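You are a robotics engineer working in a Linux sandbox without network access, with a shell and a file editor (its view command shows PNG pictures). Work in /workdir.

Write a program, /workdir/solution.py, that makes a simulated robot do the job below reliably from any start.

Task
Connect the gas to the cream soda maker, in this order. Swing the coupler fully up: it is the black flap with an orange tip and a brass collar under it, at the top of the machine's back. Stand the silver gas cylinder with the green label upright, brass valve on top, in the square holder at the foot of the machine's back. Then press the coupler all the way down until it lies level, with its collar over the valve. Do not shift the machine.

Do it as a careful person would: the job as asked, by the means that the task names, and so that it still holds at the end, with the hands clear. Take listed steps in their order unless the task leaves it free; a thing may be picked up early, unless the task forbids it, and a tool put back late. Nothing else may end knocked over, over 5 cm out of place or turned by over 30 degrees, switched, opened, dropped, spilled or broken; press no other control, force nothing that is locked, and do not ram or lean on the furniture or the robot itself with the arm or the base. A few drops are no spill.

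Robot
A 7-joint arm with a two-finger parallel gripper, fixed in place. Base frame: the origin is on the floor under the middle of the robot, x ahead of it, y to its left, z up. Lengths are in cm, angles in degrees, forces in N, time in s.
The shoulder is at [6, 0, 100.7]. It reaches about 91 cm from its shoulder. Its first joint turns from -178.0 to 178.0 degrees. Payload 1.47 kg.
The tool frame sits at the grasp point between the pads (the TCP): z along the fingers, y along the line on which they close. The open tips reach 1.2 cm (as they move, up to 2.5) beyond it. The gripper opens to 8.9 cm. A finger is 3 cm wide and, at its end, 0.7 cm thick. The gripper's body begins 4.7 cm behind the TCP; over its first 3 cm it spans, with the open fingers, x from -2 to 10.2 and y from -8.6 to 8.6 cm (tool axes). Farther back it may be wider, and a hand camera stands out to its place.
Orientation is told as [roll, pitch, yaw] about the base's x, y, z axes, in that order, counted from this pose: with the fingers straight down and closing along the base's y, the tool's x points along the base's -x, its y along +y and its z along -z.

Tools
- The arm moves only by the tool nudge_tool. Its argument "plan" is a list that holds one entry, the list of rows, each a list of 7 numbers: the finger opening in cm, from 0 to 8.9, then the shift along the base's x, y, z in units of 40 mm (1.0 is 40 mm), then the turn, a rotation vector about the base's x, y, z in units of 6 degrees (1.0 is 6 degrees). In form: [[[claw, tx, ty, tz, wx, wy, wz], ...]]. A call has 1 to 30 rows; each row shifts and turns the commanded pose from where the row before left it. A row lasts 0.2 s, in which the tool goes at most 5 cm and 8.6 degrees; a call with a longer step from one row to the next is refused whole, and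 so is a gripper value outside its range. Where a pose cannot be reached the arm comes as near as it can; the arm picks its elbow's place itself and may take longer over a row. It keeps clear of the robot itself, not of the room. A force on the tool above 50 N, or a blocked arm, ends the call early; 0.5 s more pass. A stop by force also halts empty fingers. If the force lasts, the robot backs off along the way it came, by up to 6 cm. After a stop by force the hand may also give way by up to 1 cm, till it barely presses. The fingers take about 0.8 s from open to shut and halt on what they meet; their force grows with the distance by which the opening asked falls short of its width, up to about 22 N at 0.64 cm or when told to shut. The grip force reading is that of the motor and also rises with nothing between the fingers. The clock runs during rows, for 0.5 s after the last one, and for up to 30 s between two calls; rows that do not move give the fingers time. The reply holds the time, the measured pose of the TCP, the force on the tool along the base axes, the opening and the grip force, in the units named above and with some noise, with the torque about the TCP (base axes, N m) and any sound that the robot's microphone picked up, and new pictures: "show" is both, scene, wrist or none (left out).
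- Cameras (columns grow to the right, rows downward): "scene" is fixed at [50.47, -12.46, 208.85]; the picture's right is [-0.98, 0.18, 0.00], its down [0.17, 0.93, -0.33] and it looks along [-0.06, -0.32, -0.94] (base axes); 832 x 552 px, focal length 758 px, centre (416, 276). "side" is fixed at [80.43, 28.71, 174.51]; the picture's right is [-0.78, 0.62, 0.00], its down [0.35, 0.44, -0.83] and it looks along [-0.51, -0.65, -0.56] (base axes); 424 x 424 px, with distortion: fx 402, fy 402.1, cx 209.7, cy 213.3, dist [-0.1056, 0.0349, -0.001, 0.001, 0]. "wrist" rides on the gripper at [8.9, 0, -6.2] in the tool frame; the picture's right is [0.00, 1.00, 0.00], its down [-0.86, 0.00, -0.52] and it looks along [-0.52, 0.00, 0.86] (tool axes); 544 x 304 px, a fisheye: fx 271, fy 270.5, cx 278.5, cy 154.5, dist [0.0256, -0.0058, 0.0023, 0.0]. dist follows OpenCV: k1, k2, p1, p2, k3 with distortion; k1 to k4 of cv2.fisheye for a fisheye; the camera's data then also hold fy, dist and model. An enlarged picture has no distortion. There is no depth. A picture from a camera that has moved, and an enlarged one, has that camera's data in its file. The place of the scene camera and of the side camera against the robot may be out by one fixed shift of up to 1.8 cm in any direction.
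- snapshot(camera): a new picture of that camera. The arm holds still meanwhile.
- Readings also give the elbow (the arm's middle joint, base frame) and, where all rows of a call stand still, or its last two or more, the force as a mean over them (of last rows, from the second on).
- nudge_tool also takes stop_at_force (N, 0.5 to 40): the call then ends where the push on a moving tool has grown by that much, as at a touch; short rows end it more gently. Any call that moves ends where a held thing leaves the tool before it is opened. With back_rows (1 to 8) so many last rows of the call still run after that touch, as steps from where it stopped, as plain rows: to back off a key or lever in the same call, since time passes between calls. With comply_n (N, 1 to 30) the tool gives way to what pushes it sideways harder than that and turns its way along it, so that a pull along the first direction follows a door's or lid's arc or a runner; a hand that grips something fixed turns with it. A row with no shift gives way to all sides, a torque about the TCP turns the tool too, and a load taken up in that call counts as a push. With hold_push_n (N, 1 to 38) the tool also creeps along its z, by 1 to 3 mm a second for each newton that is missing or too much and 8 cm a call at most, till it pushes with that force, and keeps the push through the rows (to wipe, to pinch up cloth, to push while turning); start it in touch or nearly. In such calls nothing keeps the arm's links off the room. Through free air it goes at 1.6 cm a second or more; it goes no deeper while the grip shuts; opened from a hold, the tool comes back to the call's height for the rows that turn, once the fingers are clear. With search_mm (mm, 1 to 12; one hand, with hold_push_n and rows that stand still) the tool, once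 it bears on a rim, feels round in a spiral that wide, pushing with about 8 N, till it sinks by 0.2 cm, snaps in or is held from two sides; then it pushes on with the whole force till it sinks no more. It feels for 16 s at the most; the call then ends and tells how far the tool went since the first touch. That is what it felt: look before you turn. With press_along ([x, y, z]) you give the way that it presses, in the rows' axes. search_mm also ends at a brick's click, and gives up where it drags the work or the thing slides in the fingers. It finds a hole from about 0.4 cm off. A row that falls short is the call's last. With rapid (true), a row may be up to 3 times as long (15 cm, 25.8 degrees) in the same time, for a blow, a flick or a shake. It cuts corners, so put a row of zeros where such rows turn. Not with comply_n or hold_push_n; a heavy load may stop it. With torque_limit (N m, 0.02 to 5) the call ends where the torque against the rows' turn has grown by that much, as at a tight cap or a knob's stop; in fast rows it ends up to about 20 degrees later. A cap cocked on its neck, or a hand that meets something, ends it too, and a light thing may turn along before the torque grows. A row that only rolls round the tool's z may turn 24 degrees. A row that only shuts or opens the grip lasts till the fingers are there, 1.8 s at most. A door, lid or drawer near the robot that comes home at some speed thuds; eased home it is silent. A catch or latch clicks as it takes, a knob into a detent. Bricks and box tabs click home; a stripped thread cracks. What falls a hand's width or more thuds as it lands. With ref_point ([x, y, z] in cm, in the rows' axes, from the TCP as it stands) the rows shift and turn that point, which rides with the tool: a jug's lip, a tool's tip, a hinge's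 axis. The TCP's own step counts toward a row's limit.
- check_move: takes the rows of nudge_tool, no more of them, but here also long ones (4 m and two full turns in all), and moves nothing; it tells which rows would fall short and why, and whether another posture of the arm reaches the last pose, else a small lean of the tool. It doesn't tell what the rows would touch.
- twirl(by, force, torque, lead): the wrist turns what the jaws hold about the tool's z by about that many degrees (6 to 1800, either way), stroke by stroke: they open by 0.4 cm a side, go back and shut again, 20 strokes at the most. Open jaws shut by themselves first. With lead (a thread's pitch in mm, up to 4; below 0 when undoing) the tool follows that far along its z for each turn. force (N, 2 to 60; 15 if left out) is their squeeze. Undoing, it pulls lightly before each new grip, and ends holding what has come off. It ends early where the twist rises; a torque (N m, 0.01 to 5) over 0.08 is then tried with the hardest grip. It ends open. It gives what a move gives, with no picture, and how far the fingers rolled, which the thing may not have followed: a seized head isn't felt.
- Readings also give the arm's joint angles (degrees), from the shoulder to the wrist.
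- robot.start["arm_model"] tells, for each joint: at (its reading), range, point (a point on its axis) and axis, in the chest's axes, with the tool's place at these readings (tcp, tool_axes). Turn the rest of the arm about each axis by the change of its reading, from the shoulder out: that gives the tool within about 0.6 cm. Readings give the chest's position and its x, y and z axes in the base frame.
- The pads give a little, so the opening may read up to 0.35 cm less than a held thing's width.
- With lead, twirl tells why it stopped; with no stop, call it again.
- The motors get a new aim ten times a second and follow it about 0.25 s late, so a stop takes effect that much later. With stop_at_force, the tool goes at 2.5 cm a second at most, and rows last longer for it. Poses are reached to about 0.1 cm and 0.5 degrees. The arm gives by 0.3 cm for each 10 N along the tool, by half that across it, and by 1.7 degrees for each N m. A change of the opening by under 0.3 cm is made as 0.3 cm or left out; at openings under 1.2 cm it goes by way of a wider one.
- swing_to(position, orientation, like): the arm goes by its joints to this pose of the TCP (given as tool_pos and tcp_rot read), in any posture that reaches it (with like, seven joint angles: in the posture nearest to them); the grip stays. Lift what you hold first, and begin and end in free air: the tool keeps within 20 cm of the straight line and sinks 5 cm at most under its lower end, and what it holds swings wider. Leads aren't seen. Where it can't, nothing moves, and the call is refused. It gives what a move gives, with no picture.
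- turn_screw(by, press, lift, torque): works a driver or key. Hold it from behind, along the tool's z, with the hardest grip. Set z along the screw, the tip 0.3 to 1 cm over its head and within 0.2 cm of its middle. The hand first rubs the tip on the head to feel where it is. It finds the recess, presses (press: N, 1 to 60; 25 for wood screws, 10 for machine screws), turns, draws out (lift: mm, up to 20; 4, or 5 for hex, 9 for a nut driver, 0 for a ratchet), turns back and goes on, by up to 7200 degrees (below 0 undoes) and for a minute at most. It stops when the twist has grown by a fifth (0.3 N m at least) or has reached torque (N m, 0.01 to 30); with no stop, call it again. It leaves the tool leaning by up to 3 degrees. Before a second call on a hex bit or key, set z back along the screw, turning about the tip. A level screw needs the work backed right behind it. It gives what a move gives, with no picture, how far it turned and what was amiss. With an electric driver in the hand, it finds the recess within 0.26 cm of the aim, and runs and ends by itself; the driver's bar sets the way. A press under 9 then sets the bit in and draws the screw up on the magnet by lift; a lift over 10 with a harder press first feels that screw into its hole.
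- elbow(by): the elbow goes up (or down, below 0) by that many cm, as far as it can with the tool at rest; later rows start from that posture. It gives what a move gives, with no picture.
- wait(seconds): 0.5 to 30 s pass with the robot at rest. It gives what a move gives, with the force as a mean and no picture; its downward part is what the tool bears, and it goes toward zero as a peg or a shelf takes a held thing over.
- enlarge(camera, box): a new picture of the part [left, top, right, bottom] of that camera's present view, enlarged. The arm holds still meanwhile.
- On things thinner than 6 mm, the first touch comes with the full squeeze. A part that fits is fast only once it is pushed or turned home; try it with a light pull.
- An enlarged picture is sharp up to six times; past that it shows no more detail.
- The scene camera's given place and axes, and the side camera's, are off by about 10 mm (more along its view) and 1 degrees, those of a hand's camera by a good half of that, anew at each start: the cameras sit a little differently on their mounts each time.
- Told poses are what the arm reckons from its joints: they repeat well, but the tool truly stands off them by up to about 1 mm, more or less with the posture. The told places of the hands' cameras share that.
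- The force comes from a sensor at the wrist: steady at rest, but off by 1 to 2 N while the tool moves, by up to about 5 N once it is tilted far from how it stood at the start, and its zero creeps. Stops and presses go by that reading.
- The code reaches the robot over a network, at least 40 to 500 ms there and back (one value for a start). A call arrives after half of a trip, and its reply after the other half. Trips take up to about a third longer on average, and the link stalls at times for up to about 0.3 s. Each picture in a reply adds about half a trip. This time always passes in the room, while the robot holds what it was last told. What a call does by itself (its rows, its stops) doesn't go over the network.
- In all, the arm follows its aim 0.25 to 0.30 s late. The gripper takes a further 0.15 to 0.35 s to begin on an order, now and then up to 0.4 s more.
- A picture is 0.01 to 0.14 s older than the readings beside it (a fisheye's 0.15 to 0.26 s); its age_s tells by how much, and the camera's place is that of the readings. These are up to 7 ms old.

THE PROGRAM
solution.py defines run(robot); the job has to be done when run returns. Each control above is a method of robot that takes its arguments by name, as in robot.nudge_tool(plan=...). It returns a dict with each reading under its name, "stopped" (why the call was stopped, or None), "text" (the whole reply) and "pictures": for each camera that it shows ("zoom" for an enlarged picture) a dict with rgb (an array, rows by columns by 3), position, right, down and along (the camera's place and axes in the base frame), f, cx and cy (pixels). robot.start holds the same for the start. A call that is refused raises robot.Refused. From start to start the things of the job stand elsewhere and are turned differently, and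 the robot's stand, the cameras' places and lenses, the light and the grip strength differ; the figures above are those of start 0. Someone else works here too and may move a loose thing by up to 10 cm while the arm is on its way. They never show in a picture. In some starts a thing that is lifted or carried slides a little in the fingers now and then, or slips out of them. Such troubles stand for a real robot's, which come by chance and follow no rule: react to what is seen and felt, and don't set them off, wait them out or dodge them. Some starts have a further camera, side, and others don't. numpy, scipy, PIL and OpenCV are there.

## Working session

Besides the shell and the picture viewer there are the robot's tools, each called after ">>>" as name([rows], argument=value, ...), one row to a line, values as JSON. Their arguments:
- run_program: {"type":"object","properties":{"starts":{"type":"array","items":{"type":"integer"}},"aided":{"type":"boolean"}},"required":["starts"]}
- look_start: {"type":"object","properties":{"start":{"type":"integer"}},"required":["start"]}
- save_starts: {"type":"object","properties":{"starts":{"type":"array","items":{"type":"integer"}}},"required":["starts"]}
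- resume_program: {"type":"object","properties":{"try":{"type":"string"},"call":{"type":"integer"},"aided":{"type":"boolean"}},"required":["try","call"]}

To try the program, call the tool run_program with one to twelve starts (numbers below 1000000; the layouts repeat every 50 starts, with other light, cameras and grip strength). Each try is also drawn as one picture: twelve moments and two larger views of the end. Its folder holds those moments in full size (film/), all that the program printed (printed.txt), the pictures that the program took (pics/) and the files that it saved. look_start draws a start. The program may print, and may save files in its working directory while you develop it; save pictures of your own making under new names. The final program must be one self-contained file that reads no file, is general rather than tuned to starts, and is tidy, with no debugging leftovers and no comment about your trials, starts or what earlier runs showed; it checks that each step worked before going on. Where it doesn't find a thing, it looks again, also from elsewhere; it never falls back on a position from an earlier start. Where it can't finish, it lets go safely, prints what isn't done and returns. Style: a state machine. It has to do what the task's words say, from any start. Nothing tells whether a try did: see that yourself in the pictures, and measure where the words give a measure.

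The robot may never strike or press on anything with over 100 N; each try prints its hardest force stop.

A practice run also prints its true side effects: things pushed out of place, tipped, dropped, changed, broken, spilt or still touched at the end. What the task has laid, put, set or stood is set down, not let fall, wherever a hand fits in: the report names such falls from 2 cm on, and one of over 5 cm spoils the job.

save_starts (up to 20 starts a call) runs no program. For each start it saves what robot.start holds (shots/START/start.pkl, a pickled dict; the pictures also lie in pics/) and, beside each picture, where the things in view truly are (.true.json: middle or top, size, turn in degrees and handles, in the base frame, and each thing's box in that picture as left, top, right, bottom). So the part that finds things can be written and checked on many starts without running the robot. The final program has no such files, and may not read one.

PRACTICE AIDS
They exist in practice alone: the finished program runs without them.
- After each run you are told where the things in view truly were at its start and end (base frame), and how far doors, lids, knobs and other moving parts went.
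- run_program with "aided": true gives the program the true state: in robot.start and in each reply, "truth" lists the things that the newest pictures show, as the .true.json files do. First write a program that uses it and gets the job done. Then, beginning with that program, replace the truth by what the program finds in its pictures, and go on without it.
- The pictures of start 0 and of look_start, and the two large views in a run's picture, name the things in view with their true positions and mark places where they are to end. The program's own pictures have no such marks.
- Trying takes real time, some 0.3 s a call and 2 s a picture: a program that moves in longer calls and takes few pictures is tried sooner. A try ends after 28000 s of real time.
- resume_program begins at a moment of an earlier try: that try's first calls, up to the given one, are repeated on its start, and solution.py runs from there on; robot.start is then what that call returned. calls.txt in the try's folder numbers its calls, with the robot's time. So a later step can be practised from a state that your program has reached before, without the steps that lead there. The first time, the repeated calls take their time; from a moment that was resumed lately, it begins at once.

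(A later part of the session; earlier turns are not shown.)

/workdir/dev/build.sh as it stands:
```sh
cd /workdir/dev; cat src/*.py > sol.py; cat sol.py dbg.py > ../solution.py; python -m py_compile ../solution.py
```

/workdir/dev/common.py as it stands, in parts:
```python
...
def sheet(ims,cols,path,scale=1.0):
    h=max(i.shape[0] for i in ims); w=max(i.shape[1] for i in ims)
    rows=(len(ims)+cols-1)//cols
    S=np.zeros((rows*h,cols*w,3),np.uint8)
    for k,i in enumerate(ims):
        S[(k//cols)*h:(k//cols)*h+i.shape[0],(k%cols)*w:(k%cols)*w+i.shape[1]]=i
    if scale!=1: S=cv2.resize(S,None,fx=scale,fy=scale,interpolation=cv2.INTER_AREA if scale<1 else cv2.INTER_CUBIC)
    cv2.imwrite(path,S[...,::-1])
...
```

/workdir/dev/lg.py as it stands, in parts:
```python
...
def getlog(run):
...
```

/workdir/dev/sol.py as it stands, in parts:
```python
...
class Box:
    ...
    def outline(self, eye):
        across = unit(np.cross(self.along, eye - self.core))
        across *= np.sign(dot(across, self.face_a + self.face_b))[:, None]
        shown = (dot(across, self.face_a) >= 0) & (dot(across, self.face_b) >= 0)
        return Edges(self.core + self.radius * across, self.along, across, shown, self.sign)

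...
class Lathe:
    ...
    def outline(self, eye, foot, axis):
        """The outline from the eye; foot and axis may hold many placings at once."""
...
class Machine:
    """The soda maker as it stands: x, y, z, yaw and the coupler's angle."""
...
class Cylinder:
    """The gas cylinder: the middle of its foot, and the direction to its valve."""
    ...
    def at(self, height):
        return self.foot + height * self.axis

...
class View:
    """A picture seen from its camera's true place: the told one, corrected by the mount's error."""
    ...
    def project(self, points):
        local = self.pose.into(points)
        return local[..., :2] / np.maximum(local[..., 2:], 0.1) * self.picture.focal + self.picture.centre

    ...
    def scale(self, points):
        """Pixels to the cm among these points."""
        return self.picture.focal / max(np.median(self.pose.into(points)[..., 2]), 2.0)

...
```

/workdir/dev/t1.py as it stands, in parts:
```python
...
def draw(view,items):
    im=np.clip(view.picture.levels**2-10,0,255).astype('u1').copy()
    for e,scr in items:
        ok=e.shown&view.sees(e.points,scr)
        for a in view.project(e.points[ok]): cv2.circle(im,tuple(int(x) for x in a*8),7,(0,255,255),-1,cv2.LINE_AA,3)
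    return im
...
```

```bash
cd /workdir/dev; cat src/e_job.py; cat dbg.py; cat common.py lg.py
```

```text
# ------------------------------------------------------------------------------------------------
# The job, as a state machine
# ------------------------------------------------------------------------------------------------

class State(Enum):
    LOCATE = auto()
    SURVEY = auto()
    RAISE = auto()
    FIND = auto()
    GRASP = auto()
    CARRY = auto()
    SET_DOWN = auto()
    INSPECT = auto()
    PRESS = auto()
    DONE = auto()


def viewpoint(place, target, roll=0.0):
    """The tool pose that puts the hand camera at a place, looking at a target."""
    line = unit(np.subtract(target, place))
    axes = aim(np.degrees(np.arctan2(line[1], line[0])), -np.degrees(np.arcsin(line[2])), roll) @ turn(Y, 31)
    return Pose(place - axes @ HAND_CAMERA, axes)


def pusher(angle, radius):
    """The pose, in the machine frame, with the shut fingertips at a polar place about the hinge."""
    return Pose(HINGE + turn(X, angle) @ [0.6, radius, 0], aim(-15, 8)).backed(2.5)


APPROACH = ((9, 20), (9, 11), (8, 4), (4, 1.5), (0, 0))
GRIP_HEIGHT, GRIP_DIP, GRIP_SHORT = 17.0, 15.0, 0.4


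def grip_pose(foot, heading):
    """The pose that holds an upright cylinder from the side."""
    return Pose(foot + GRIP_HEIGHT * Z - GRIP_SHORT * turn(Z, heading) @ X, aim(heading, GRIP_DIP))


class Job:
    def __init__(self, robot):
        self.arm = Arm(robot)
        self.eyes = Eyes(robot, self.arm)
        self.machine = self.cylinder = self.held = None

    def run(self):
        state = State.LOCATE
        for _ in range(14):
            if state is State.DONE:
                break
            state = getattr(self, state.name.lower() + "_")()

    # Helpers

    def planner(self):
        loose = [self.cylinder] if self.cylinder and not self.held else []
        return Planner(self.arm.kinematics, [self.machine, *loose], self.arm.opening, self.held)

    def go_to(self, goal, ahead=()):
        self.arm.travel(self.planner(), goal, ahead)

    def watch_machine(self):
        views = self.eyes.look()
        self.machine = self.eyes.track_machine(views, self.machine, [self.cylinder] if self.cylinder else [])
        return views

    def move(self, poses, speed, **limits):
        if not self.arm.line(poses, speed, **limits):
            raise Setback(f"the hand was held up: {self.arm.stopped}")

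    # States

    def locate_(self):
        views = self.eyes.look(*self.eyes.fixed)
        self.machine = self.eyes.find_machine(views)
        self.cylinder = self.eyes.find_cylinder(views[:1], self.machine)
        self.pictures = [view.picture for view in views]
        return State.SURVEY

    def survey_(self):
        arm, frame = self.arm, self.machine.frame
        middle = (0, -5, 21)
        self.move([arm.commanded.shifted(max(frame.p[2] + 40 - arm.commanded.p[2], 0) * Z)], 12)
        for places, rolls in ((((-33, 8, 44), (-32, -4, 44)), (165, -165)),
                              (((-22, 16, 48), (-27, 0, 48)), (85, -85)),
                              (((-25, -12, 52), (-16, 19, 52)), (0,))):
            poses = [frame @ viewpoint(place, middle, roll) for place in places for roll in rolls]
            planner = self.planner()
            costs = [min(4 * cost + norm(joints - arm.joints), default=np.inf) for joints, cost in map(planner.options, poses)]
            for k in np.argsort(costs):
                try:
                    self.go_to(poses[k])
                    break
                except Setback as setback:
                    print(setback)
            self.pictures.append(self.eyes.take("wrist"))
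        self.go_to(frame @ pusher(-19, 11).backed(12), [frame @ pusher(angle, 11) for angle in range(-19, 105, 20)])
        self.pictures.append(self.eyes.take("wrist"))
        self.machine = self.eyes.calibrate(self.pictures, self.machine)
        return State.RAISE

    def raise_(self):
        arm, frame = self.arm, self.machine.frame
        angles = np.arange(self.machine.angle - 16, 99, 6)
        arc = [frame @ pusher(angle, np.interp(angle, (0, 45), (10.8, 11.2))) for angle in (*angles, 99)]
        arm.set_fingers(0)
        self.go_to(arc[0].backed(12), arc)
        self.move(arc[:1], 5, stop_at_force=6)
        self.move(arc[1:], 4)
        arm.line([frame @ pusher(104, 11.2)], 1, stop_at_force=3)
        self.move([frame @ pusher(96, 11.2), (frame @ pusher(96, 11.2)).backed(14)], 8)
        self.watch_machine()
        return State.FIND

    def find_(self):
        self.arm.set_fingers(WIDE_OPEN)
        self.cylinder = self.eyes.find_cylinder(self.eyes.look(), self.machine) or self.cylinder
        return State.GRASP

    def carry_routes(self, foot, heading, place_heading):
        """Low ways round the machine to the holder's side, as poses that hold the cylinder."""
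        frame = self.machine.frame
        start, end = frame.into(foot) * [1, 1, 0], np.array([-14, 1.2, 0])
        front, back = np.array([-14, -26.5, 0]), np.array([-14, 12.5, 0])
        for corners in ([], [front], [back], [start * [1, 0, 0] + front * [0, 1, 0], front]):
            places = np.array([start, *corners, end])
            along = np.cumsum(np.r_[0, norm(np.diff(places, axis=0))])
            for share in (along / max(along[-1], 1e-6), 0 * along):
                headings = heading + share * (place_heading - heading)
                yield [frame @ grip_pose(place + 3 * Z, h)
                       for place, h in [*zip(places, headings), (end, place_heading)]]

    def placing(self, heading):
        frame = self.machine.frame
        return [frame @ grip_pose(np.array(foot), heading)
                for foot in ((-13, 1.2, 15), (0, 1.2, 15), (0, 0, 15), (0, 0, 2))]

    def choose_heading(self):
        frame, foot = self.machine.frame, self.cylinder.foot
        planner, bare = self.planner(), Planner(self.arm.kinematics, [self.machine], WIDE_OPEN)
        ranked = []
        for heading in range(-135, 76, 15):
            grip = frame @ grip_pose(frame.into(foot), heading)
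            poses = [grip.backed(back).shifted(up * Z) for back, up in APPROACH]
            gap = bare.hand_gaps(poses).min()
            if gap > 1.0:
                strain = max(min(planner.options(pose)[1], default=np.inf) for pose in poses)
                ranked.append((strain + 0.1 * abs(heading + 50) + 3 * max(5 - gap, 0), heading, poses))
        print("   headings", [(h, round(c)) for c, h, _ in ranked if np.isfinite(c)])
        return [(heading, poses) for cost, heading, poses in sorted(ranked) if np.isfinite(cost)]

    def grasp_(self):
        arm, frame = self.arm, self.machine.frame
        for heading, poses in self.choose_heading():
            grip = poses[-1]
            held = self.cylinder.placed(grip.inverse())
            loaded = Planner(arm.kinematics, [self.machine], 6, held)
            for route in self.carry_routes(self.cylinder.foot, heading, -75):
                gaps = loaded.hand_gaps(subdivide(route[0], route, 3.0, 8.0))
                if gaps.min() > min(gaps[0] - 0.3, 2):
                    break
            else:
                continue
            try:
                self.go_to(poses[0], [*poses[1:], *route, *self.placing(-75)])
                break
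            except Setback as setback:
                print(heading, setback)
        self.heading = heading
        for back, up in APPROACH[1:]:
            found = self.eyes.confirm_cylinder(self.eyes.look("wrist"), self.machine, self.cylinder, 1.0)
            if not found:
                self.move([arm.commanded.shifted((poses[0].p[2] + 3 - arm.commanded.p[2]) * Z)], 8)
                return State.FIND
            self.cylinder = found
            grip = frame @ grip_pose(frame.into(found.foot), heading)
            self.move([grip.backed(back).shifted(up * Z)], 5)
        self.eyes.look("wrist")
        arm.set_fingers(0)
        self.eyes.look()
        self.held = self.cylinder.placed(arm.pose.inverse())
        self.move([grip.shifted(3 * Z)], 5)
        return State.CARRY

    def carry_(self):
        arm = self.arm
        self.eyes.look("wrist")
        placing = self.placing(-75)
        planner = self.planner()
        for route in self.carry_routes(self.cylinder.foot, self.heading, -75):
            gaps = planner.hand_gaps(subdivide(route[0], route, 3.0, 8.0))
            if gaps.min() > min(gaps[0] - 0.3, 2) and arm.follow(planner, route + placing[:1], placing[1:]):
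                break
        else:
            raise Setback("no way to carry")
        self.eyes.look()
        self.move(placing[1:3], 8)
        self.eyes.look()
        return State.SET_DOWN

    def set_down_(self):
        arm = self.arm
        arm.line([self.placing(-75)[-1].shifted(-2 * Z)], 2.5, stop_at_force=5)
        self.eyes.look("wrist")
        arm.set_fingers(7.8)
        self.held, self.cylinder = None, Cylinder(self.machine.frame.out(2 * Z))
        self.move([arm.commanded.backed(5), arm.commanded.backed(11).shifted(5 * Z)], 7)
        return State.INSPECT

    def inspect_(self):
        views = self.eyes.look()
        self.eyes.confirm_cylinder(views, self.machine, self.cylinder)
        return State.PRESS

    def press_(self):
        arm, frame = self.arm, self.machine.frame
        arc = [frame @ pusher(angle, 10.2) for angle in np.linspace(135, 22, 20)]
        arm.set_fingers(0)
        self.go_to(arc[0].backed(12), arc)
        self.watch_machine()
        self.move(arc[:1], 5, stop_at_force=6)
        self.move(arc[1:], 4)
        arm.line([arm.commanded.shifted(-4.5 * Z)], 1.2, stop_at_force=20)
        self.move([arm.commanded.shifted(3 * Z), arm.commanded.shifted(3 * Z).backed(12)], 8)
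        self.watch_machine()
        return State.DONE


def run(robot):
    Job(robot).run()


# ---- development harness ----
import pickle, time, traceback, sys, io
np.set_printoptions(precision=2, suppress=True, linewidth=200)
LOG = dict(pics=[], truth={}, job=None, state=None)
def _rel(p):
    m = LOG['job'].machine
    return m.frame.into(p) if m else p
class Spy:
    def __init__(s, robot): s.robot = robot; s.start = robot.start; s.Refused = robot.Refused; s.n = 0; s.see(robot.start)
    def see(s, r):
        for x in r.get('truth') or []: LOG['truth'][x['name']] = x
    def __getattr__(s, name):
        def call(**kw):
            r = getattr(s.robot, name)(**kw); s.n += 1; s.see(r)
            if name == 'enlarge':
                a = LOG['job'].arm
                LOG['pics'].append(dict(camera=kw['camera'], data=r['pictures']['zoom'], p=a.pose.p, R=a.pose.R, joints=a.joints, opening=a.opening, state=LOG['state'], truth=r.get('truth'), n=s.n,
                    mounts=dict(LOG['job'].eyes.mounts), machine=LOG['job'].machine.state if LOG['job'].machine else None))
                c = [x for x in r.get('truth') or [] if x['name'] == 'spare gas cylinder']
                if c: print(f'   #{s.n} pic {len(LOG["pics"])-1}', kw['camera'], 'true cyl', _rel(np.array(c[0]['centre'])), 'tilt', c[0]['tilt'], 'in hand', a.pose.into(c[0]['centre']))
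            elif 'tool_pos' in r:
                q = np.array(r['joint angles'])
                extra = f"off-like {np.abs(q-kw['like']).max():.0f} {np.round(kw['like']) if np.abs(q-kw['like']).max()>5 else ''}" if 'like' in kw else f"rows {len(kw['plan'][0])}" if 'plan' in kw else ''
                print(f"   #{s.n} {name[:5]} t={r['time_s']:.1f}", _rel(np.array(r['tool_pos'])), q.round().astype(int), 'F', np.array(r['force']).round(1), 'T', np.array(r['torque']), 'w', r['width'], extra, (r.get('stopped') or '')[:70], r.get('heard') or '')
            return r
        return call
def _wrap_state(name):
    f = getattr(Job, name)
    def g(self):
        LOG['state'] = name; print('==', name); t = time.process_time()
        r = f(self)
        print('   ->', r, 'machine', self.machine.state if self.machine else None, 'cyl', (self.cylinder.foot, _rel(self.cylinder.foot)) if self.cylinder else None, 'cpu %.1f' % (time.process_time() - t))
        return r
    setattr(Job, name, g)
for _s in State:
    for _n in (_s.name.lower() + '_', _s.name.lower()):
        if hasattr(Job, _n): _wrap_state(_n)
_fit = fit
def fit(scene, *a, **k):
    r = _fit(scene, *a, **k)
    print('      fit', scene.__qualname__.replace('.<locals>', ''), r.state, 'err', r.error[:5], 'shares', r.shares)
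    return r
Eyes.note = lambda self, found, result, colours: print('      cyl', found.foot, _rel(found.foot), 'colours', np.array(colours))
def run(robot):
    out = sys.stdout; buf = sys.stdout = io.StringIO()
    job = LOG['job'] = Job(Spy(robot))
    try: job.run()
    except Exception: print(traceback.format_exc())
    finally:
        sys.stdout = out; open('full.txt', 'w').write(buf.getvalue())
        print('\n'.join(l for l in buf.getvalue().split('\n') if l and not l.startswith('   ') and not l.startswith('=='))[-900:])
        print(' '.join(l[3:].strip('_') for l in buf.getvalue().split('\n') if l.startswith('==')))
        for x in LOG['pics']: x['data'] = {**x['data'], 'rgb': cv2.imencode('.png', x['data']['rgb'])[1]}
        pickle.dump(dict(pics=LOG['pics'], start={k: v for k, v in robot.start.items() if k != 'pictures'}), open('log.pkl', 'wb'))
import pickle, json, numpy as np, cv2, glob, os
def load(s):
    d=pickle.load(open(f'/workdir/shots/{s}/start.pkl','rb'))
    t={}
    for f in glob.glob(f'/workdir/shots/{s}/pics/*.true.json'):
        for x in json.load(open(f))['things']:
            if x['name'] not in t or 'scene' in f: t[x['name']]=x
    return d,t
def sheet(ims,cols,path,scale=1.0):
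    h=max(i.shape[0] for i in ims); w=max(i.shape[1] for i in ims)
    rows=(len(ims)+cols-1)//cols
    S=np.zeros((rows*h,cols*w,3),np.uint8)
    for k,i in enumerate(ims):
        S[(k//cols)*h:(k//cols)*h+i.shape[0],(k%cols)*w:(k%cols)*w+i.shape[1]]=i
    if scale!=1: S=cv2.resize(S,None,fx=scale,fy=scale,interpolation=cv2.INTER_AREA if scale<1 else cv2.INTER_CUBIC)
    cv2.imwrite(path,S[...,::-1])
def mframe(t):
    c=t['gas cylinder coupler']
    a=np.array(c['axis'][:2]); yaw=round(np.degrees(np.arctan2(a[1],a[0]))/5)*5
    if 'gas cylinder bay' in t: yaw=t['gas cylinder bay']['yaw']
    y=np.radians(yaw); R=np.array([[np.cos(y),-np.sin(y),0],[np.sin(y),np.cos(y),0],[0,0,1]])
    if 'gas cylinder bay' in t: o=np.array(t['gas cylinder bay']['top'])
    else: o=np.array(c['pivot'])+R@[0,6.42,0]
    o[2]=90
    return o,R,yaw
from common import *
from sol import *
from t1 import draw
np.set_printoptions(precision=2,suppress=True,linewidth=200)
def getlog(run):
    L=pickle.load(open(f'/workdir/runs/{run}/log.pkl','rb')); K=Kinematics(L['start'])
    for x in L['pics']:
        x['data']['rgb']=cv2.imdecode(x['data']['rgb'],1); pose=x['pose']=Pose(x['p'],x['R'])
        bl=placed_balls(pose,finger_balls(x['opening']))
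        if x['camera']!='wrist':
            bl=np.vstack([bl,placed_balls(pose,HAND_BALLS),np.insert(link_centres(K.forward(x['joints'][None])[2])[0],3,LINK_RADIUS,1)])
        x['pic']=Picture(x['camera'],x['data'],pose.R if x['camera']=='wrist' else np.eye(3),bl)
    return L['pics']
```

View /workdir/start0/pics/000_scene.png

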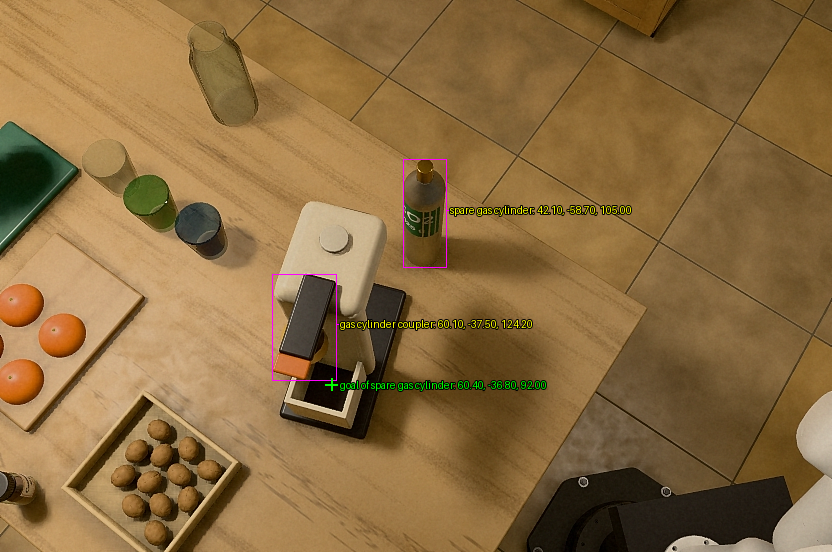

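```bash
cd /workdir; ls runs; ls runs/015_start1 2>/dev/null; cat runs/014_start1/full.txt 2>/dev/null | cut -c1-220 | head -120; cat dev/t1.py dev/t2.py dev/k4.py
```

```text
002_start1
004_start5
005_start5
006_start5
007_start5
008_start16
009_start1
009_start16
009_start19
009_start22
010_start22
013_start22
014_start22
015_start1
015_start13
015_start16
015_start19
015_start3
015_start5
016_start1
calls.txt
film
film.png
full.txt
log.pkl
pics
printed.txt
solution.py
from common import load,mframe,sheet,os
from sol import *
import time,sys
np.set_printoptions(precision=2,suppress=True,linewidth=160)
def draw(view,items):
    im=np.clip(view.picture.levels**2-10,0,255).astype('u1').copy()
    for e,scr in items:
        ok=e.shown&view.sees(e.points,scr)
        for a in view.project(e.points[ok]): cv2.circle(im,tuple(int(x) for x in a*8),7,(0,255,255),-1,cv2.LINE_AA,3)
    return im
if __name__=='__main__':
  ims=[]
  for s in sorted(int(x) for x in os.listdir('../shots')):
    d,t=load(s); o,M,yaw=mframe(t); t0=time.time()
    v=View(Picture('scene',d['pictures']['scene'],np.eye(3),np.zeros((0,4))),np.zeros(6))
    m0=spot_machine(v); t1=time.time()
    def scene(x):
        m=Machine([*x[:4],-3]); vv=View(v.picture,np.r_[0,0,0,x[4:]]); return [(vv,m.outline(vv.eye),[m])]
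    f=fit(scene,[*m0.state[:4],0,0,0],[3,3,1.5,8,1,1,1],(1.5,1.2,1,.8,.6,.4,.3,.3)); m=Machine([*f.state[:4],-3]); t2=time.time()
    v=View(v.picture,np.r_[0,0,0,f.state[4:]])
    cs=spot_cylinder([v],m,False); t3=time.time(); c=np.array(t['spare gas cylinder']['centre'])
    print(s,m0.state[:4]-[*o,yaw],f.state[:4]-[*o,yaw],f.shares,[(x.foot-c)[:2] for x in cs],'%.1f %.1f %.1f'%(t1-t0,t2-t1,t3-t2),flush=True)
    if s in(0,1,5,27): ims.append(draw(v,[(m.outline(v.eye),[m]),(cs[0].outline(v.eye),[m])]))
  sheet(ims,2,'a.png')
from lg import *
import sys
for run in sys.argv[1:]:
  P=getlog(run); mo=P[-1]['mounts']; m=Machine(P[6]['machine']); W=[x for x in P[:6] if x['camera']=='wrist']
  d,t=load(int(run.split('start')[1])); o,M,yaw=mframe(t)
  print(run,(m.state[:3]-o)@M,m.state[3]-yaw,mo['wrist'])
  def scene(x):
    mm=Machine(x[:5]); vs=[View(p['pic'],x[5:11]) for p in W]; return [(v,mm.outline(v.eye),[mm]) for v in vs]
  r=fit(scene,np.r_[m.state,mo['wrist']],[3,3,.5,2,1]+[.7]*6,(1,.8,.6,.6,.4,.4,.3,.3,.2,.2,.15,.15))
  print('  more',(r.state[:3]-o)@M,r.state[3]-yaw,r.state[5:],r.shares)
  def scene(x):
    mm=Machine(x[:5]); vs=[View(p['pic'],x[5:11]+e) for p,e in zip(W,x[11:].reshape(-1,6))]; return [(v,mm.outline(v.eye),[mm]) for v in vs]
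  r=fit(scene,np.r_[m.state,mo['wrist'],np.zeros(6*len(W))],[3,3,.5,2,1]+[.7]*6+[.07,.07,.07,.15,.15,.15]*len(W),(1,.8,.6,.6,.4,.4,.3,.3,.2,.2,.15,.15))
  print('  free',(r.state[:3]-o)@M,r.state[3]-yaw,r.state[5:11],r.shares, r.error[:11]); print(r.state[11:].reshape(-1,6))
from lg import *
import re
def met(K,a,b):
    p,R,pts=K.forward(np.linspace(a,b,40)); line=np.linspace(p[0],p[-1],200)
    return 'sink %.1f off %.1f len %.0f turn %.0f dq %.0f'%(min(p[0,2],p[-1,2])-p[:,2].min(),cdist(p,line).min(1).max(),norm(p[0]-p[-1]),norm(turn_between(R[0],R[-1])),np.abs(np.array(a)-b).max())
for f in sorted(glob.glob('/workdir/runs/015*/full.txt')):
    s=int(f.split('start')[1].split('/')[0]); K=Kinematics(load(s)[0]); prev=None; pt=0; n=0
    for l in open(f):
        m=re.match(r'\s+#(\d+) (swing|nudge) t=([\d.]+) \[.*?\] \[(.*?)\]',l)
        if not m: continue
        q=np.array(m[4].split(),float)
        if m[2]=='swing' and n<9:
            n+=1
            k=re.search(r'off-like (\d+) (\[(.*?)\])?',l); like=np.array(k[3].split(),float) if k[3] else q
            print(s,m[1],'off',k[1],'dt %.1f'%(float(m[3])-pt),met(K,prev,like),'|',met(K,prev,q) if k[3] else '')
        prev=q; pt=float(m[3])
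```

```bash
cd /workdir; cat runs/015_start1/full.txt | cut -c1-230; cat runs/015_start1/printed.txt; cat runs/015_start1/calls.txt | head -20
```

```text
== locate_
   #1 pic 0 scene true cyl [ 47.6 -54.7 105. ] tilt 0 in hand [-15.01 -52.69  17.87]
   #2 pic 1 side true cyl [ 47.6 -54.7 105. ] tilt 0 in hand [-15.01 -52.69  17.87]
      fit Eyes.find_machine.scene [ 60.   -30.58  87.77 -25.19  -0.4   -0.2   -0.01] err [0.24 0.37 0.18 1.   0.09] shares [0.91]
      fit fit_cylinder.scene [ 0.08 -0.1 ] err [0.02 0.03] shares [0.65]
      cyl [ 46.56 -53.8   90.  ] [ -2.28 -26.74   0.  ] colours [1.]
   -> State.SURVEY machine [ 60.   -30.58  90.   -25.19  -3.  ] cyl (array([ 46.56, -53.8 ,  90.  ]), array([ -2.28, -26.74,   0.  ])) cpu 0.7
== survey_
   #3 nudge t=2.0 [-36.9   14.16  40.06] [  52  -28  -29   78  -16  125 -163] F [ 0.1 -0.1 -0.2] T [0.01 0.01 0.01] w 8.88 rows 3  
   #4 swing t=3.3 [-22.7    5.18  42.2 ] [  40  -23  -30   81  -40  105 -149] F [-0.4  0.  -0.1] T [ 0.   -0.07  0.02] w 8.88 off-like 0   
   #5 pic 2 wrist true cyl [ -0.95 -27.11  15.  ] tilt 0 in hand [-12.04 -20.09  41.31]
   #6 swing t=4.7 [-20.57   1.13  39.3 ] [  25  -35  -34   97  -20   81 -122] F [-0.5  0.2  0. ] T [-0.02 -0.07  0.  ] w 8.88 off-like 1   
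   #7 swing t=6.4 [-21.15  -5.57  40.78] [ -20  -34  -26  111   28   63 -113] F [-0.5  0.  -0.5] T [ 0.01 -0.12  0.  ] w 8.88 off-like 31 [ 11. -47. -39. 112.  -1.  58. -93.]  
   #8 pic 3 wrist true cyl [ -0.95 -27.11  15.  ] tilt 0 in hand [-33.22   0.01  20.8 ]
   #9 swing t=7.9 [-21.56  -8.63  41.31] [-15 -42 -30 118  25  50 -81] F [-0.6  0.4 -0.7] T [-0.02 -0.14 -0.04] w 8.88 off-like 1   
   #10 swing t=9.3 [-22.14 -11.22  41.53] [-12 -48 -32 125  23  38 -50] F [-0.4  0.3 -0.6] T [-0.02 -0.13 -0.02] w 8.88 off-like 1   
   #11 pic 4 wrist true cyl [ -0.95 -27.11  15.  ] tilt 0 in hand [-19.72  21.06  23.92]
   #12 swing t=11.5 [-15.36  21.74  35.16] [-16 -32   9 131  15  19 -35] F [-0.4 -0.2 -0.6] T [ 0.02 -0.14  0.01] w 8.88 off-like 1   
   #13 swing t=12.8 [-10.63  18.94  27.98] [-46 -28  38 137  26   2 -34] F [-0.8  0.1 -0.1] T [-0.01 -0.1   0.03] w 8.88 off-like 3   
   #14 swing t=14.2 [-13.3    7.67  34.09] [-68 -43  52 140  57 -10 -22] F [-0.7  0.4 -0.3] T [-0.01 -0.07  0.03] w 8.88 off-like 5   
   #15 pic 5 wrist true cyl [ -0.95 -27.11  15.  ] tilt 0 in hand [-15.99  30.35  23.43]
      fit Eyes.calibrate.scene [ 60.56 -29.8   90.06 -24.94  -3.13   0.47   0.73   2.36  -0.42  -0.22   0.24   0.62   0.44  -0.3   -0.07   0.44   0.04  -0.69   1.25   0.77   0.3   -0.21  -0.55] err [0.03 0.02 0.03 0.09 0.14] share
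   -> State.RAISE machine [ 60.56 -29.8   90.06 -24.94  -3.13] cyl (array([ 46.56, -53.8 ,  90.  ]), array([ -2.58, -27.67,  -0.06])) cpu 1.7
== raise_
   #16 nudge t=17.2 [-13.43   6.8   34.06] [-68 -43  52 140  57 -10 -22] F [-0.6  0.3 -0.6] T [-0.04 -0.1   0.03] w 0.0 rows 1  
   #17 swing t=18.2 [-13.26   7.48  34.21] [-69 -43  52 139  57  -9 -22] F [-0.7  0.3 -0.4] T [-0.03 -0.1   0.04] w 0.0 off-like 1   
   #18 nudge t=23.5 [-1.79  4.39 32.55] [-100  -20   80  123   47  -21  -21] F [-0.7  0.5 -0.4] T [-0.03 -0.08  0.03] w 0.0 rows 12  
   #19 nudge t=30.1 [-1.75 -2.22 46.68] [-103  -24   65  105   46    5  -25] F [-0.4  0.5 -0.4] T [-0.02 -0.07  0.  ] w 0.0 rows 30  
   #20 nudge t=32.7 [-1.8 -7.6 47.1] [-100  -16   61  103   45    4  -31] F [-0.7  0.5 -0.7] T [-0.05 -0.11  0.02] w 0.0 rows 10  
   #21 nudge t=34.4 [-1.78 -8.47 46.92] [-99 -15  60 103  45   3 -32] F [-0.3  1.6  0.2] T [-0.06 -0.12  0.05] w 0.0 rows 5  
   #22 nudge t=36.9 [-15.2   -3.46  49.07] [-78 -43  33 120  57  18 -36] F [-0.5  0.  -0.7] T [-0.04 -0.11  0.05] w 0.0 rows 10  
   #23 pic 6 scene true cyl [ -1.25 -28.05  14.94] tilt 0 in hand [-31.06  20.11  24.38]
   #24 pic 7 wrist true cyl [ -1.25 -28.05  14.94] tilt 0 in hand [-31.06  20.11  24.38]
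   #25 pic 8 side true cyl [ -1.25 -28.05  14.94] tilt 0 in hand [-31.06  20.11  24.38]
      fit Eyes.track_machine.body [ 60.55 -29.8  -24.85] err [0.02 0.02 0.12] shares [0.93 0.69 0.91]
      fit Eyes.track_machine.coupler [109.82] err [0.17] shares [0.77 0.45 0.8 ]
   -> State.FIND machine [ 60.55 -29.8   90.06 -24.85 109.82] cyl (array([ 46.56, -53.8 ,  90.  ]), array([ -2.61, -27.66,  -0.06])) cpu 0.7
== find_
   #26 nudge t=39.4 [-15.16  -3.42  49.12] [-78 -43  33 120  57  18 -36] F [-0.6  0.5 -0.6] T [-0.04 -0.11  0.01] w 8.88 rows 1  
   #27 pic 9 scene true cyl [ -1.28 -28.04  14.94] tilt 0 in hand [-31.14  20.1   24.35]
   #28 pic 10 wrist true cyl [ -1.28 -28.04  14.94] tilt 0 in hand [-31.14  20.1   24.35]
   #29 pic 11 side true cyl [ -1.28 -28.04  14.94] tilt 0 in hand [-31.14  20.1   24.35]
      fit fit_cylinder.scene [0.05 0.02] err [0.01 0.02] shares [0.78 0.85 0.82]
      cyl [ 47.71 -54.75  90.06] [ -1.16 -28.04   0.  ] colours [1.   1.   0.95]
   -> State.GRASP machine [ 60.55 -29.8   90.06 -24.85 109.82] cyl (array([ 47.71, -54.75,  90.06]), array([ -1.16, -28.04,   0.  ])) cpu 0.9
== grasp_
   headings [(-15, 10), (0, 6), (15, 9), (30, 12)]
   #30 swing t=42.9 [-11.63   1.27  46.64] [-40 -27   8 112  19  30 -26] F [-0.5  0.4 -0.6] T [-0.05 -0.13 -0.01] w 8.88 off-like 2   
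   #31 swing t=44.4 [-11.79   6.3   43.88] [ -2 -28 -18 111   5  36 -25] F [-0.3  0.1 -0.4] T [-0.01 -0.1  -0.01] w 8.88 off-like 0   
   #32 swing t=46.1 [-10.24 -28.03  39.3 ] [ 30 -43 -70 107  -9  18 -32] F [-1.1  0.3 -0.2] T [ 0.   -0.1   0.02] w 8.88 off-like 1   
   #33 pic 12 wrist true cyl [ -1.28 -28.04  14.94] tilt 0 in hand [-21.21   0.02  14.95]
      fit fit_cylinder.scene [-0.03 -0.09] err [0.02 0.01] shares [0.71]
      cyl [ 47.66 -54.92  90.06] [ -1.14 -28.21   0.  ] colours [0.54]
   #34 nudge t=48.9 [-10.25 -28.2   30.31] [ 30 -48 -75 120 -11   6 -36] F [-0.5  0.4 -0.6] T [-0.03 -0.11 -0.02] w 8.88 rows 10  
   #35 pic 13 wrist true cyl [ -1.28 -28.04  14.94] tilt 0 in hand [-12.52  -0.18  12.64]
      fit fit_cylinder.scene [-0.01  0.1 ] err [0.02 0.01] shares [0.76]
      cyl [ 47.63 -54.73  90.06] [ -1.24 -28.05   0.  ] colours [0.93]
   #36 nudge t=51.2 [ -9.41 -28.11  23.02] [ 34 -51 -83 126 -13  -2 -40] F [-0.5  0.2 -0.5] T [-0.01 -0.1   0.02] w 8.88 rows 8  
   #37 pic 14 wrist true cyl [ -1.28 -28.04  14.94] tilt 0 in hand [-5.7  -0.08  9.94]
      fit fit_cylinder.scene [-0.01 -0.04] err [0.02 0.01] shares [0.7]
      cyl [ 47.61 -54.81  90.06] [ -1.23 -28.13   0.  ] colours [1.]
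   #38 nudge t=53.1 [ -5.5  -28.1   19.46] [ 46 -52 -92 122 -13  -7 -42] F [-0.5  0.4 -0.4] T [-0.03 -0.09 -0.02] w 8.88 rows 6  
   #39 pic 15 wrist true cyl [ -1.28 -28.04  14.94] tilt 0 in hand [-3.28 -0.07  5.24]
      fit fit_cylinder.scene [ 0.01 -0.01] err [0.02 0.01] shares [0.67]
      cyl [ 47.63 -54.83  90.06] [ -1.2  -28.14   0.  ] colours [1.]
   #40 nudge t=54.8 [ -1.6  -28.19  16.93] [  56  -54 -100  116  -13  -10  -44] F [-0.5  0.2 -0.5] T [-0.02 -0.09 -0.01] w 8.88 rows 5  
   #41 pic 16 wrist true cyl [ -1.28 -28.04  14.94] tilt 0 in hand [-1.84 -0.16  0.82]
   #42 nudge t=57.0 [ -1.57 -28.1   16.94] [  56  -54 -100  116  -13  -10  -44] F [-1.5  2.3 -0.7] T [ 0.04 -0.11 -0.01] w 5.96 rows 1  
   #43 pic 17 scene true cyl [ -1.28 -28.04  14.94] tilt 0 in hand [-1.86 -0.07  0.8 ]
   #44 pic 18 wrist true cyl [ -1.28 -28.04  14.94] tilt 0 in hand [-1.86 -0.07  0.8 ]
   #45 pic 19 side true cyl [ -1.28 -28.04  14.94] tilt 0 in hand [-1.86 -0.07  0.8 ]
   #46 nudge t=59.2 [ -1.61 -28.19  19.97] [ 55 -51 -97 114 -12  -7 -42] F [ -0.5   0.4 -10.8] T [-0.02 -0.08 -0.03] w 5.96 rows 3  
   -> State.CARRY machine [ 60.55 -29.8   90.06 -24.85 109.82] cyl (array([ 47.63, -54.83,  90.06]), array([ -1.2 , -28.14,   0.  ])) cpu 1.1
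== carry_
   #47 pic 20 wrist true cyl [ -1.24 -28.13  17.94] tilt 0 in hand [-1.86 -0.07  0.89]
   #48 swing t=61.0 [ -6.7  -27.36  19.97] [  46  -35 -100  126  -25  -20  -15] F [ -1.    0.  -11.1] T [-0.02 -0.1   0.08] w 5.96 off-like 6 [  47.  -34. -103.  126.  -31.  -21.   -9.]  
   #49 swing t=63.4 [-14.39 -26.37  20.01] [  40    6 -114  140  -41  -41   32] F [ -0.5   0.5 -10.9] T [-0.03 -0.09  0.  ] w 5.96 off-like 3   
   #50 swing t=64.8 [-14.31 -20.79  20.02] [  53   30 -118  148  -25  -36   44] F [ -0.7   0.6 -10.9] T [-0.02 -0.07  0.04] w 5.96 off-like 1   
   #51 swing t=66.0 [-14.25 -15.26  19.95] [  65   48 -117  151  -14  -20   55] F [ -0.2  -0.2 -10.9] T [-0.03 -0.05  0.06] w 5.91 off-like 7 [  64.   49. -118.  151.  -20.  -19.   61.]  
   #52 swing t=67.4 [-14.21  -9.69  20.  ] [  74   58 -115  147  -19    4   72] F [ -0.4   0.2 -10.2] T [ 0.05 -0.05  0.06] w 5.89 off-like 3   
   #53 swing t=68.6 [-14.16  -4.04  20.06] [  79   60 -110  137  -21   30   83] F [ -0.3   0.1 -10.5] T [ 0.02 -0.04  0.04] w 5.89 off-like 2   
   #54 swing t=70.0 [-14.08   1.48  20.  ] [  78   55 -101  122  -24   54   92] F [ -0.2  -0.1 -10.6] T [ 0.01 -0.03  0.03] w 5.89 off-like 1   
   #55 swing t=71.1 [-13.06   1.56  32.06] [  77   47 -107  107  -28   63   82] F [  0.1   0.5 -10. ] T [ 0.03 -0.06  0.06] w 5.89 off-like 2   
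   #56 pic 21 scene true cyl [-13.03   1.13  29.44] tilt 0 in hand [-2.42  0.08  1.09]
   #57 pic 22 wrist true cyl [-13.03   1.13  29.44] tilt 0 in hand [-2.42  0.08  1.09]
   #58 pic 23 side true cyl [-13.03   1.13  29.44] tilt 0 in hand [-2.42  0.08  1.09]
   #59 nudge t=74.1 [-0.07  0.37 31.96] [ 41  50 -85  77 -22  66  78] F [ -0.2   0.2 -10.6] T [ 0.   -0.04  0.04] w 5.89 rows 10  
   #60 pic 24 scene true cyl [-0.04 -0.02 29.44] tilt 0 in hand [-2.33  0.08  1.03]
   #61 pic 25 wrist true cyl [-0.04 -0.02 29.44] tilt 0 in hand [-2.33  0.08  1.03]
   #62 pic 26 side true cyl [-0.04 -0.02 29.44] tilt 0 in hand [-2.33  0.08  1.03]
   -> State.SET_DOWN machine [ 60.55 -29.8   90.06 -24.85 109.82] cyl (array([ 47.63, -54.83,  90.06]), array([ -1.2 , -28.14,   0.  ])) cpu 0.5
== set_down_
   #63 nudge t=80.4 [-0.12  0.31 19.51] [ 45  56 -82  92 -21  57  90] F [ 0.3 -0.6 -7.4] T [ 0.01 -0.02  0.01] w 5.89 rows 30 stopped in row 27: the force on the tool changed by as much as was ask 
   #64 pic 27 wrist true cyl [-0.04 -0.02 16.94] tilt 0 in hand [-2.4   0.02  0.99]
   #65 nudge t=82.6 [-0.1   0.31 19.5 ] [ 45  56 -82  92 -21  57  90] F [-0.3  0.  -0.1] T [ 0.01 -0.03  0.03] w 7.75 rows 1  
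   #66 nudge t=85.5 [-2.84 10.68 27.24] [ 50  55 -83  77 -20  75  84] F [-0.4  0.  -0.1] T [ 0.   -0.04  0.05] w 7.75 rows 11  
   -> State.INSPECT machine [ 60.55 -29.8   90.06 -24.85 109.82] cyl (array([ 60.55, -29.8 ,  92.06]), array([0., 0., 2.])) cpu 0.0
== inspect_
   #67 pic 28 scene true cyl [-0.04 -0.02 16.94] tilt 0 in hand [-7.09  0.08 13.35]
   #68 pic 29 wrist true cyl [-0.04 -0.02 16.94] tilt 0 in hand [-7.09  0.08 13.35]
   #69 pic 30 side true cyl [-0.04 -0.02 16.94] tilt 0 in hand [-7.09  0.08 13.35]
      fit fit_cylinder.scene [-0.06  0.01] err [0.01 0.01] shares [0.85 0.66 0.73]
      cyl [ 60.43 -29.78  92.06] [-0.11 -0.03  2.  ] colours [0.94 1.   0.88]
   -> State.PRESS machine [ 60.55 -29.8   90.06 -24.85 109.82] cyl (array([ 60.55, -29.8 ,  92.06]), array([0., 0., 2.])) cpu 0.1
== press_
   #70 nudge t=87.7 [-2.84 10.68 27.23] [ 50  55 -83  77 -20  75  84] F [-0.3  0.  -0.1] T [ 0.   -0.04  0.03] w 0.0 rows 1  
   #71 swing t=89.5 [-3.92 13.12 33.8 ] [  68   47 -105   92   10   54   37] F [-0.8  0.1 -0.1] T [-0.02 -0.08  0.08] w 0.0 off-like 1   
   #72 swing t=91.3 [-7.11  7.65 44.34] [  86   41 -128  106   43   34  -11] F [-0.4  0.5 -0.5] T [-0.04 -0.09  0.  ] w 0.0 off-like 1   
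   #73 swing t=93.0 [-13.26  -9.92  44.93] [ 101   34 -148  121   74   14  -58] F [-0.5  0.7 -0.4] T [-0.03 -0.08 -0.01] w 0.0 off-like 3   
   #74 pic 31 scene true cyl [-0.04 -0.02 16.94] tilt 0 in hand [-26.26 -12.99  14.06]
   #75 pic 32 wrist true cyl [-0.04 -0.02 16.94] tilt 0 in hand [-26.26 -12.99  14.06]
   #76 pic 33 side true cyl [-0.04 -0.02 16.94] tilt 0 in hand [-26.26 -12.99  14.06]
      fit Eyes.track_machine.body [ 60.53 -29.8  -24.8 ] err [0.02 0.01 0.12] shares [0.92 0.37 0.85]
      fit Eyes.track_machine.coupler [110.09] err [0.13] shares [0.82 0.52 0.8 ]
   #77 nudge t=99.1 [ -1.84 -13.02  43.24] [  90    8 -127  104   61   -1  -54] F [-0.7  0.1 -0.5] T [-0.02 -0.09  0.05] w 0.0 rows 12  
   #78 nudge t=105.7 [-1.82  1.41 43.3 ] [  77   29 -112  109   55    2  -28] F [-0.6  0.2 -0.5] T [-0.02 -0.1   0.04] w 0.0 rows 30  
   #79 nudge t=107.9 [-1.85  3.73 39.83] [  79   29 -108  113   56   -4  -28] F [-0.5  0.4 -0.6] T [-0.04 -0.11  0.01] w 0.0 rows 8  
   #80 nudge t=111.6 [-1.96  3.78 37.96] [  82   23 -105  117   55  -15  -30] F [-0.5  0.4  0.9] T [-0.04 -0.12  0.05] w 0.0 rows 19 stopped in row 16: the force on the tool changed by as much as was ask 
   #81 nudge t=114.2 [-13.46   6.86  42.09] [ 102   50 -131  129   62    6  -26] F [-0.5  0.2 -0.6] T [-0.03 -0.1   0.04] w 0.0 rows 10  
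   #82 pic 34 scene true cyl [-0.03 -0.02 16.94] tilt 0 in hand [-23.53   3.2   17.22]
   #83 pic 35 wrist true cyl [-0.03 -0.02 16.94] tilt 0 in hand [-23.53   3.2   17.22]
   #84 pic 36 side true cyl [-0.03 -0.02 16.94] tilt 0 in hand [-23.53   3.2   17.22]
      fit Eyes.track_machine.body [ 60.53 -29.79 -24.77] err [0.02 0.02 0.11] shares [0.86 0.59 0.85]
      fit Eyes.track_machine.coupler [-0.47] err [0.26] shares [0.78 0.75 0.8 ]
   -> State.DONE machine [ 60.53 -29.79  90.06 -24.77  -0.47] cyl (array([ 60.55, -29.8 ,  92.06]), array([ 0.02, -0.01,  2.  ])) cpu 1.3

locate survey raise find grasp carry set_down inspect press
1 0.1 s enlarge
2 0.2 s enlarge
3 2.0 s nudge_tool
4 3.3 s swing_to
5 3.4 s enlarge
6 4.7 s swing_to
7 6.4 s swing_to
8 6.5 s enlarge
9 7.9 s swing_to
10 9.3 s swing_to
11 9.3 s enlarge
12 11.5 s swing_to
13 12.8 s swing_to
14 14.2 s swing_to
15 14.3 s enlarge
16 17.2 s nudge_tool
17 18.2 s swing_to
18 23.5 s nudge_tool
19 30.1 s nudge_tool
20 32.7 s nudge_tool
```

View /workdir/runs/015_start1/film.png

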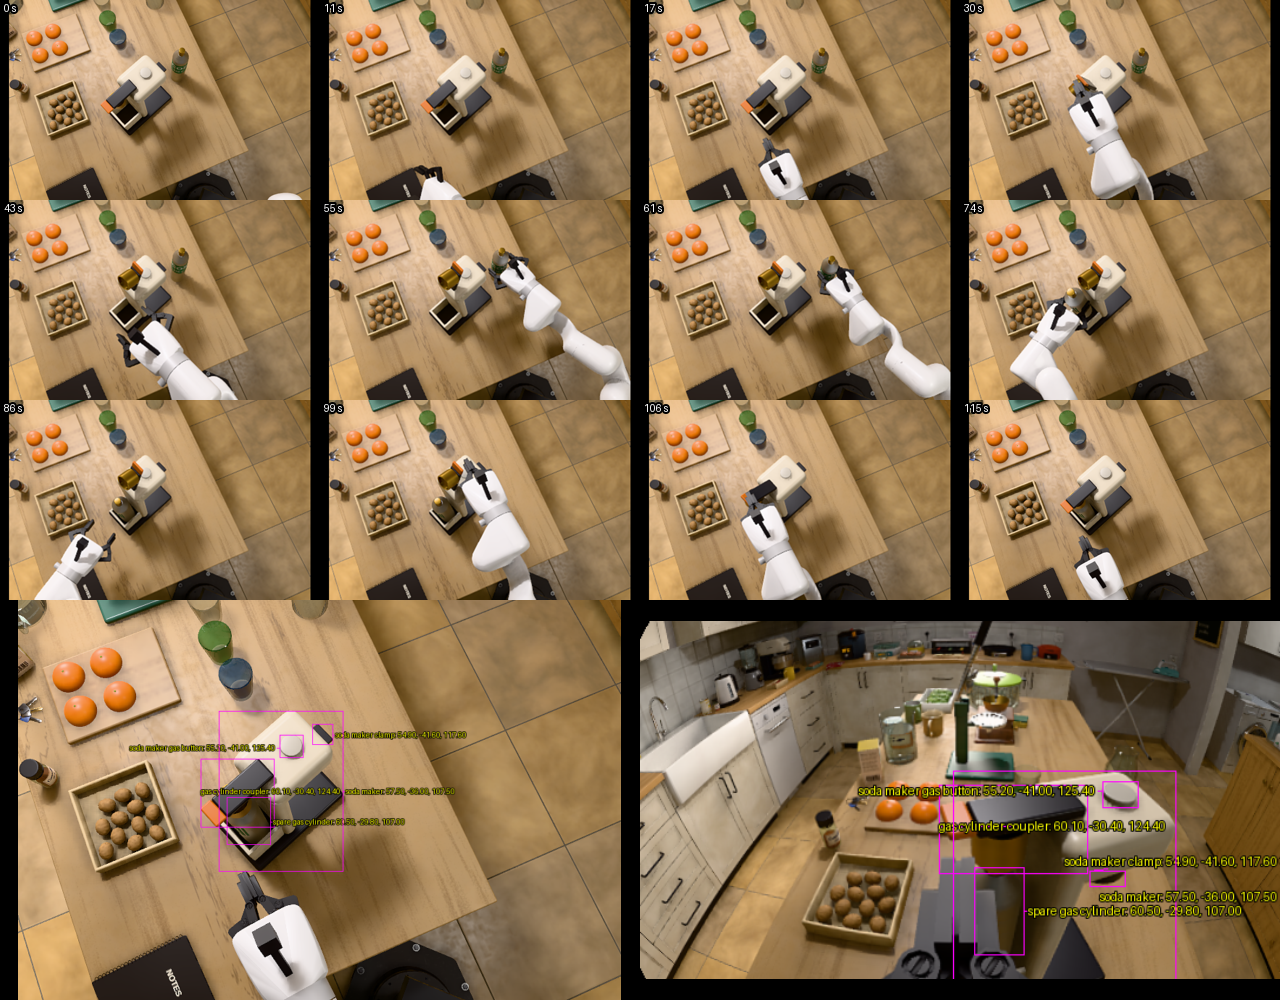

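```bash
cd /workdir/dev; bash build.sh; cat > t3.py <<'EOF'
from lg import *
P=getlog('015_start1'); ims=[]
for k in (16,20,21,22,23,24,25,26,27):
    x=P[k]; v=View(x['pic'],x['mounts'][x['camera']]); m=Machine(x['machine'])
    c=[t for t in x['truth'] if t['name']=='spare gas cylinder'][0]; cy=Cylinder(np.array(c['centre'])-15*Z)
    im=draw(v,[(cy.outline(v.eye),[m])]); print(k,x['camera'],im.shape)
    if x['camera']!='wrist':
        u=v.project(cy.at(18)).astype(int); r=int(v.scale(cy.at(18)[None])*24); im=im[max(u[1]-r,0):u[1]+r,max(u[0]-r,0):u[0]+r]
    ims.append(cv2.resize(im,(520,int(520*im.shape[0]/im.shape[1])))[:520])
sheet(ims,3,'a.png')
EOF
python t3.py
```

```text
16 wrist (544, 544, 3)
20 wrist (544, 544, 3)
21 scene (552, 832, 3)
22 wrist (544, 544, 3)
23 side (424, 424, 3)
24 scene (552, 832, 3)
25 wrist (544, 544, 3)
26 side (424, 424, 3)
27 wrist (544, 544, 3)
```

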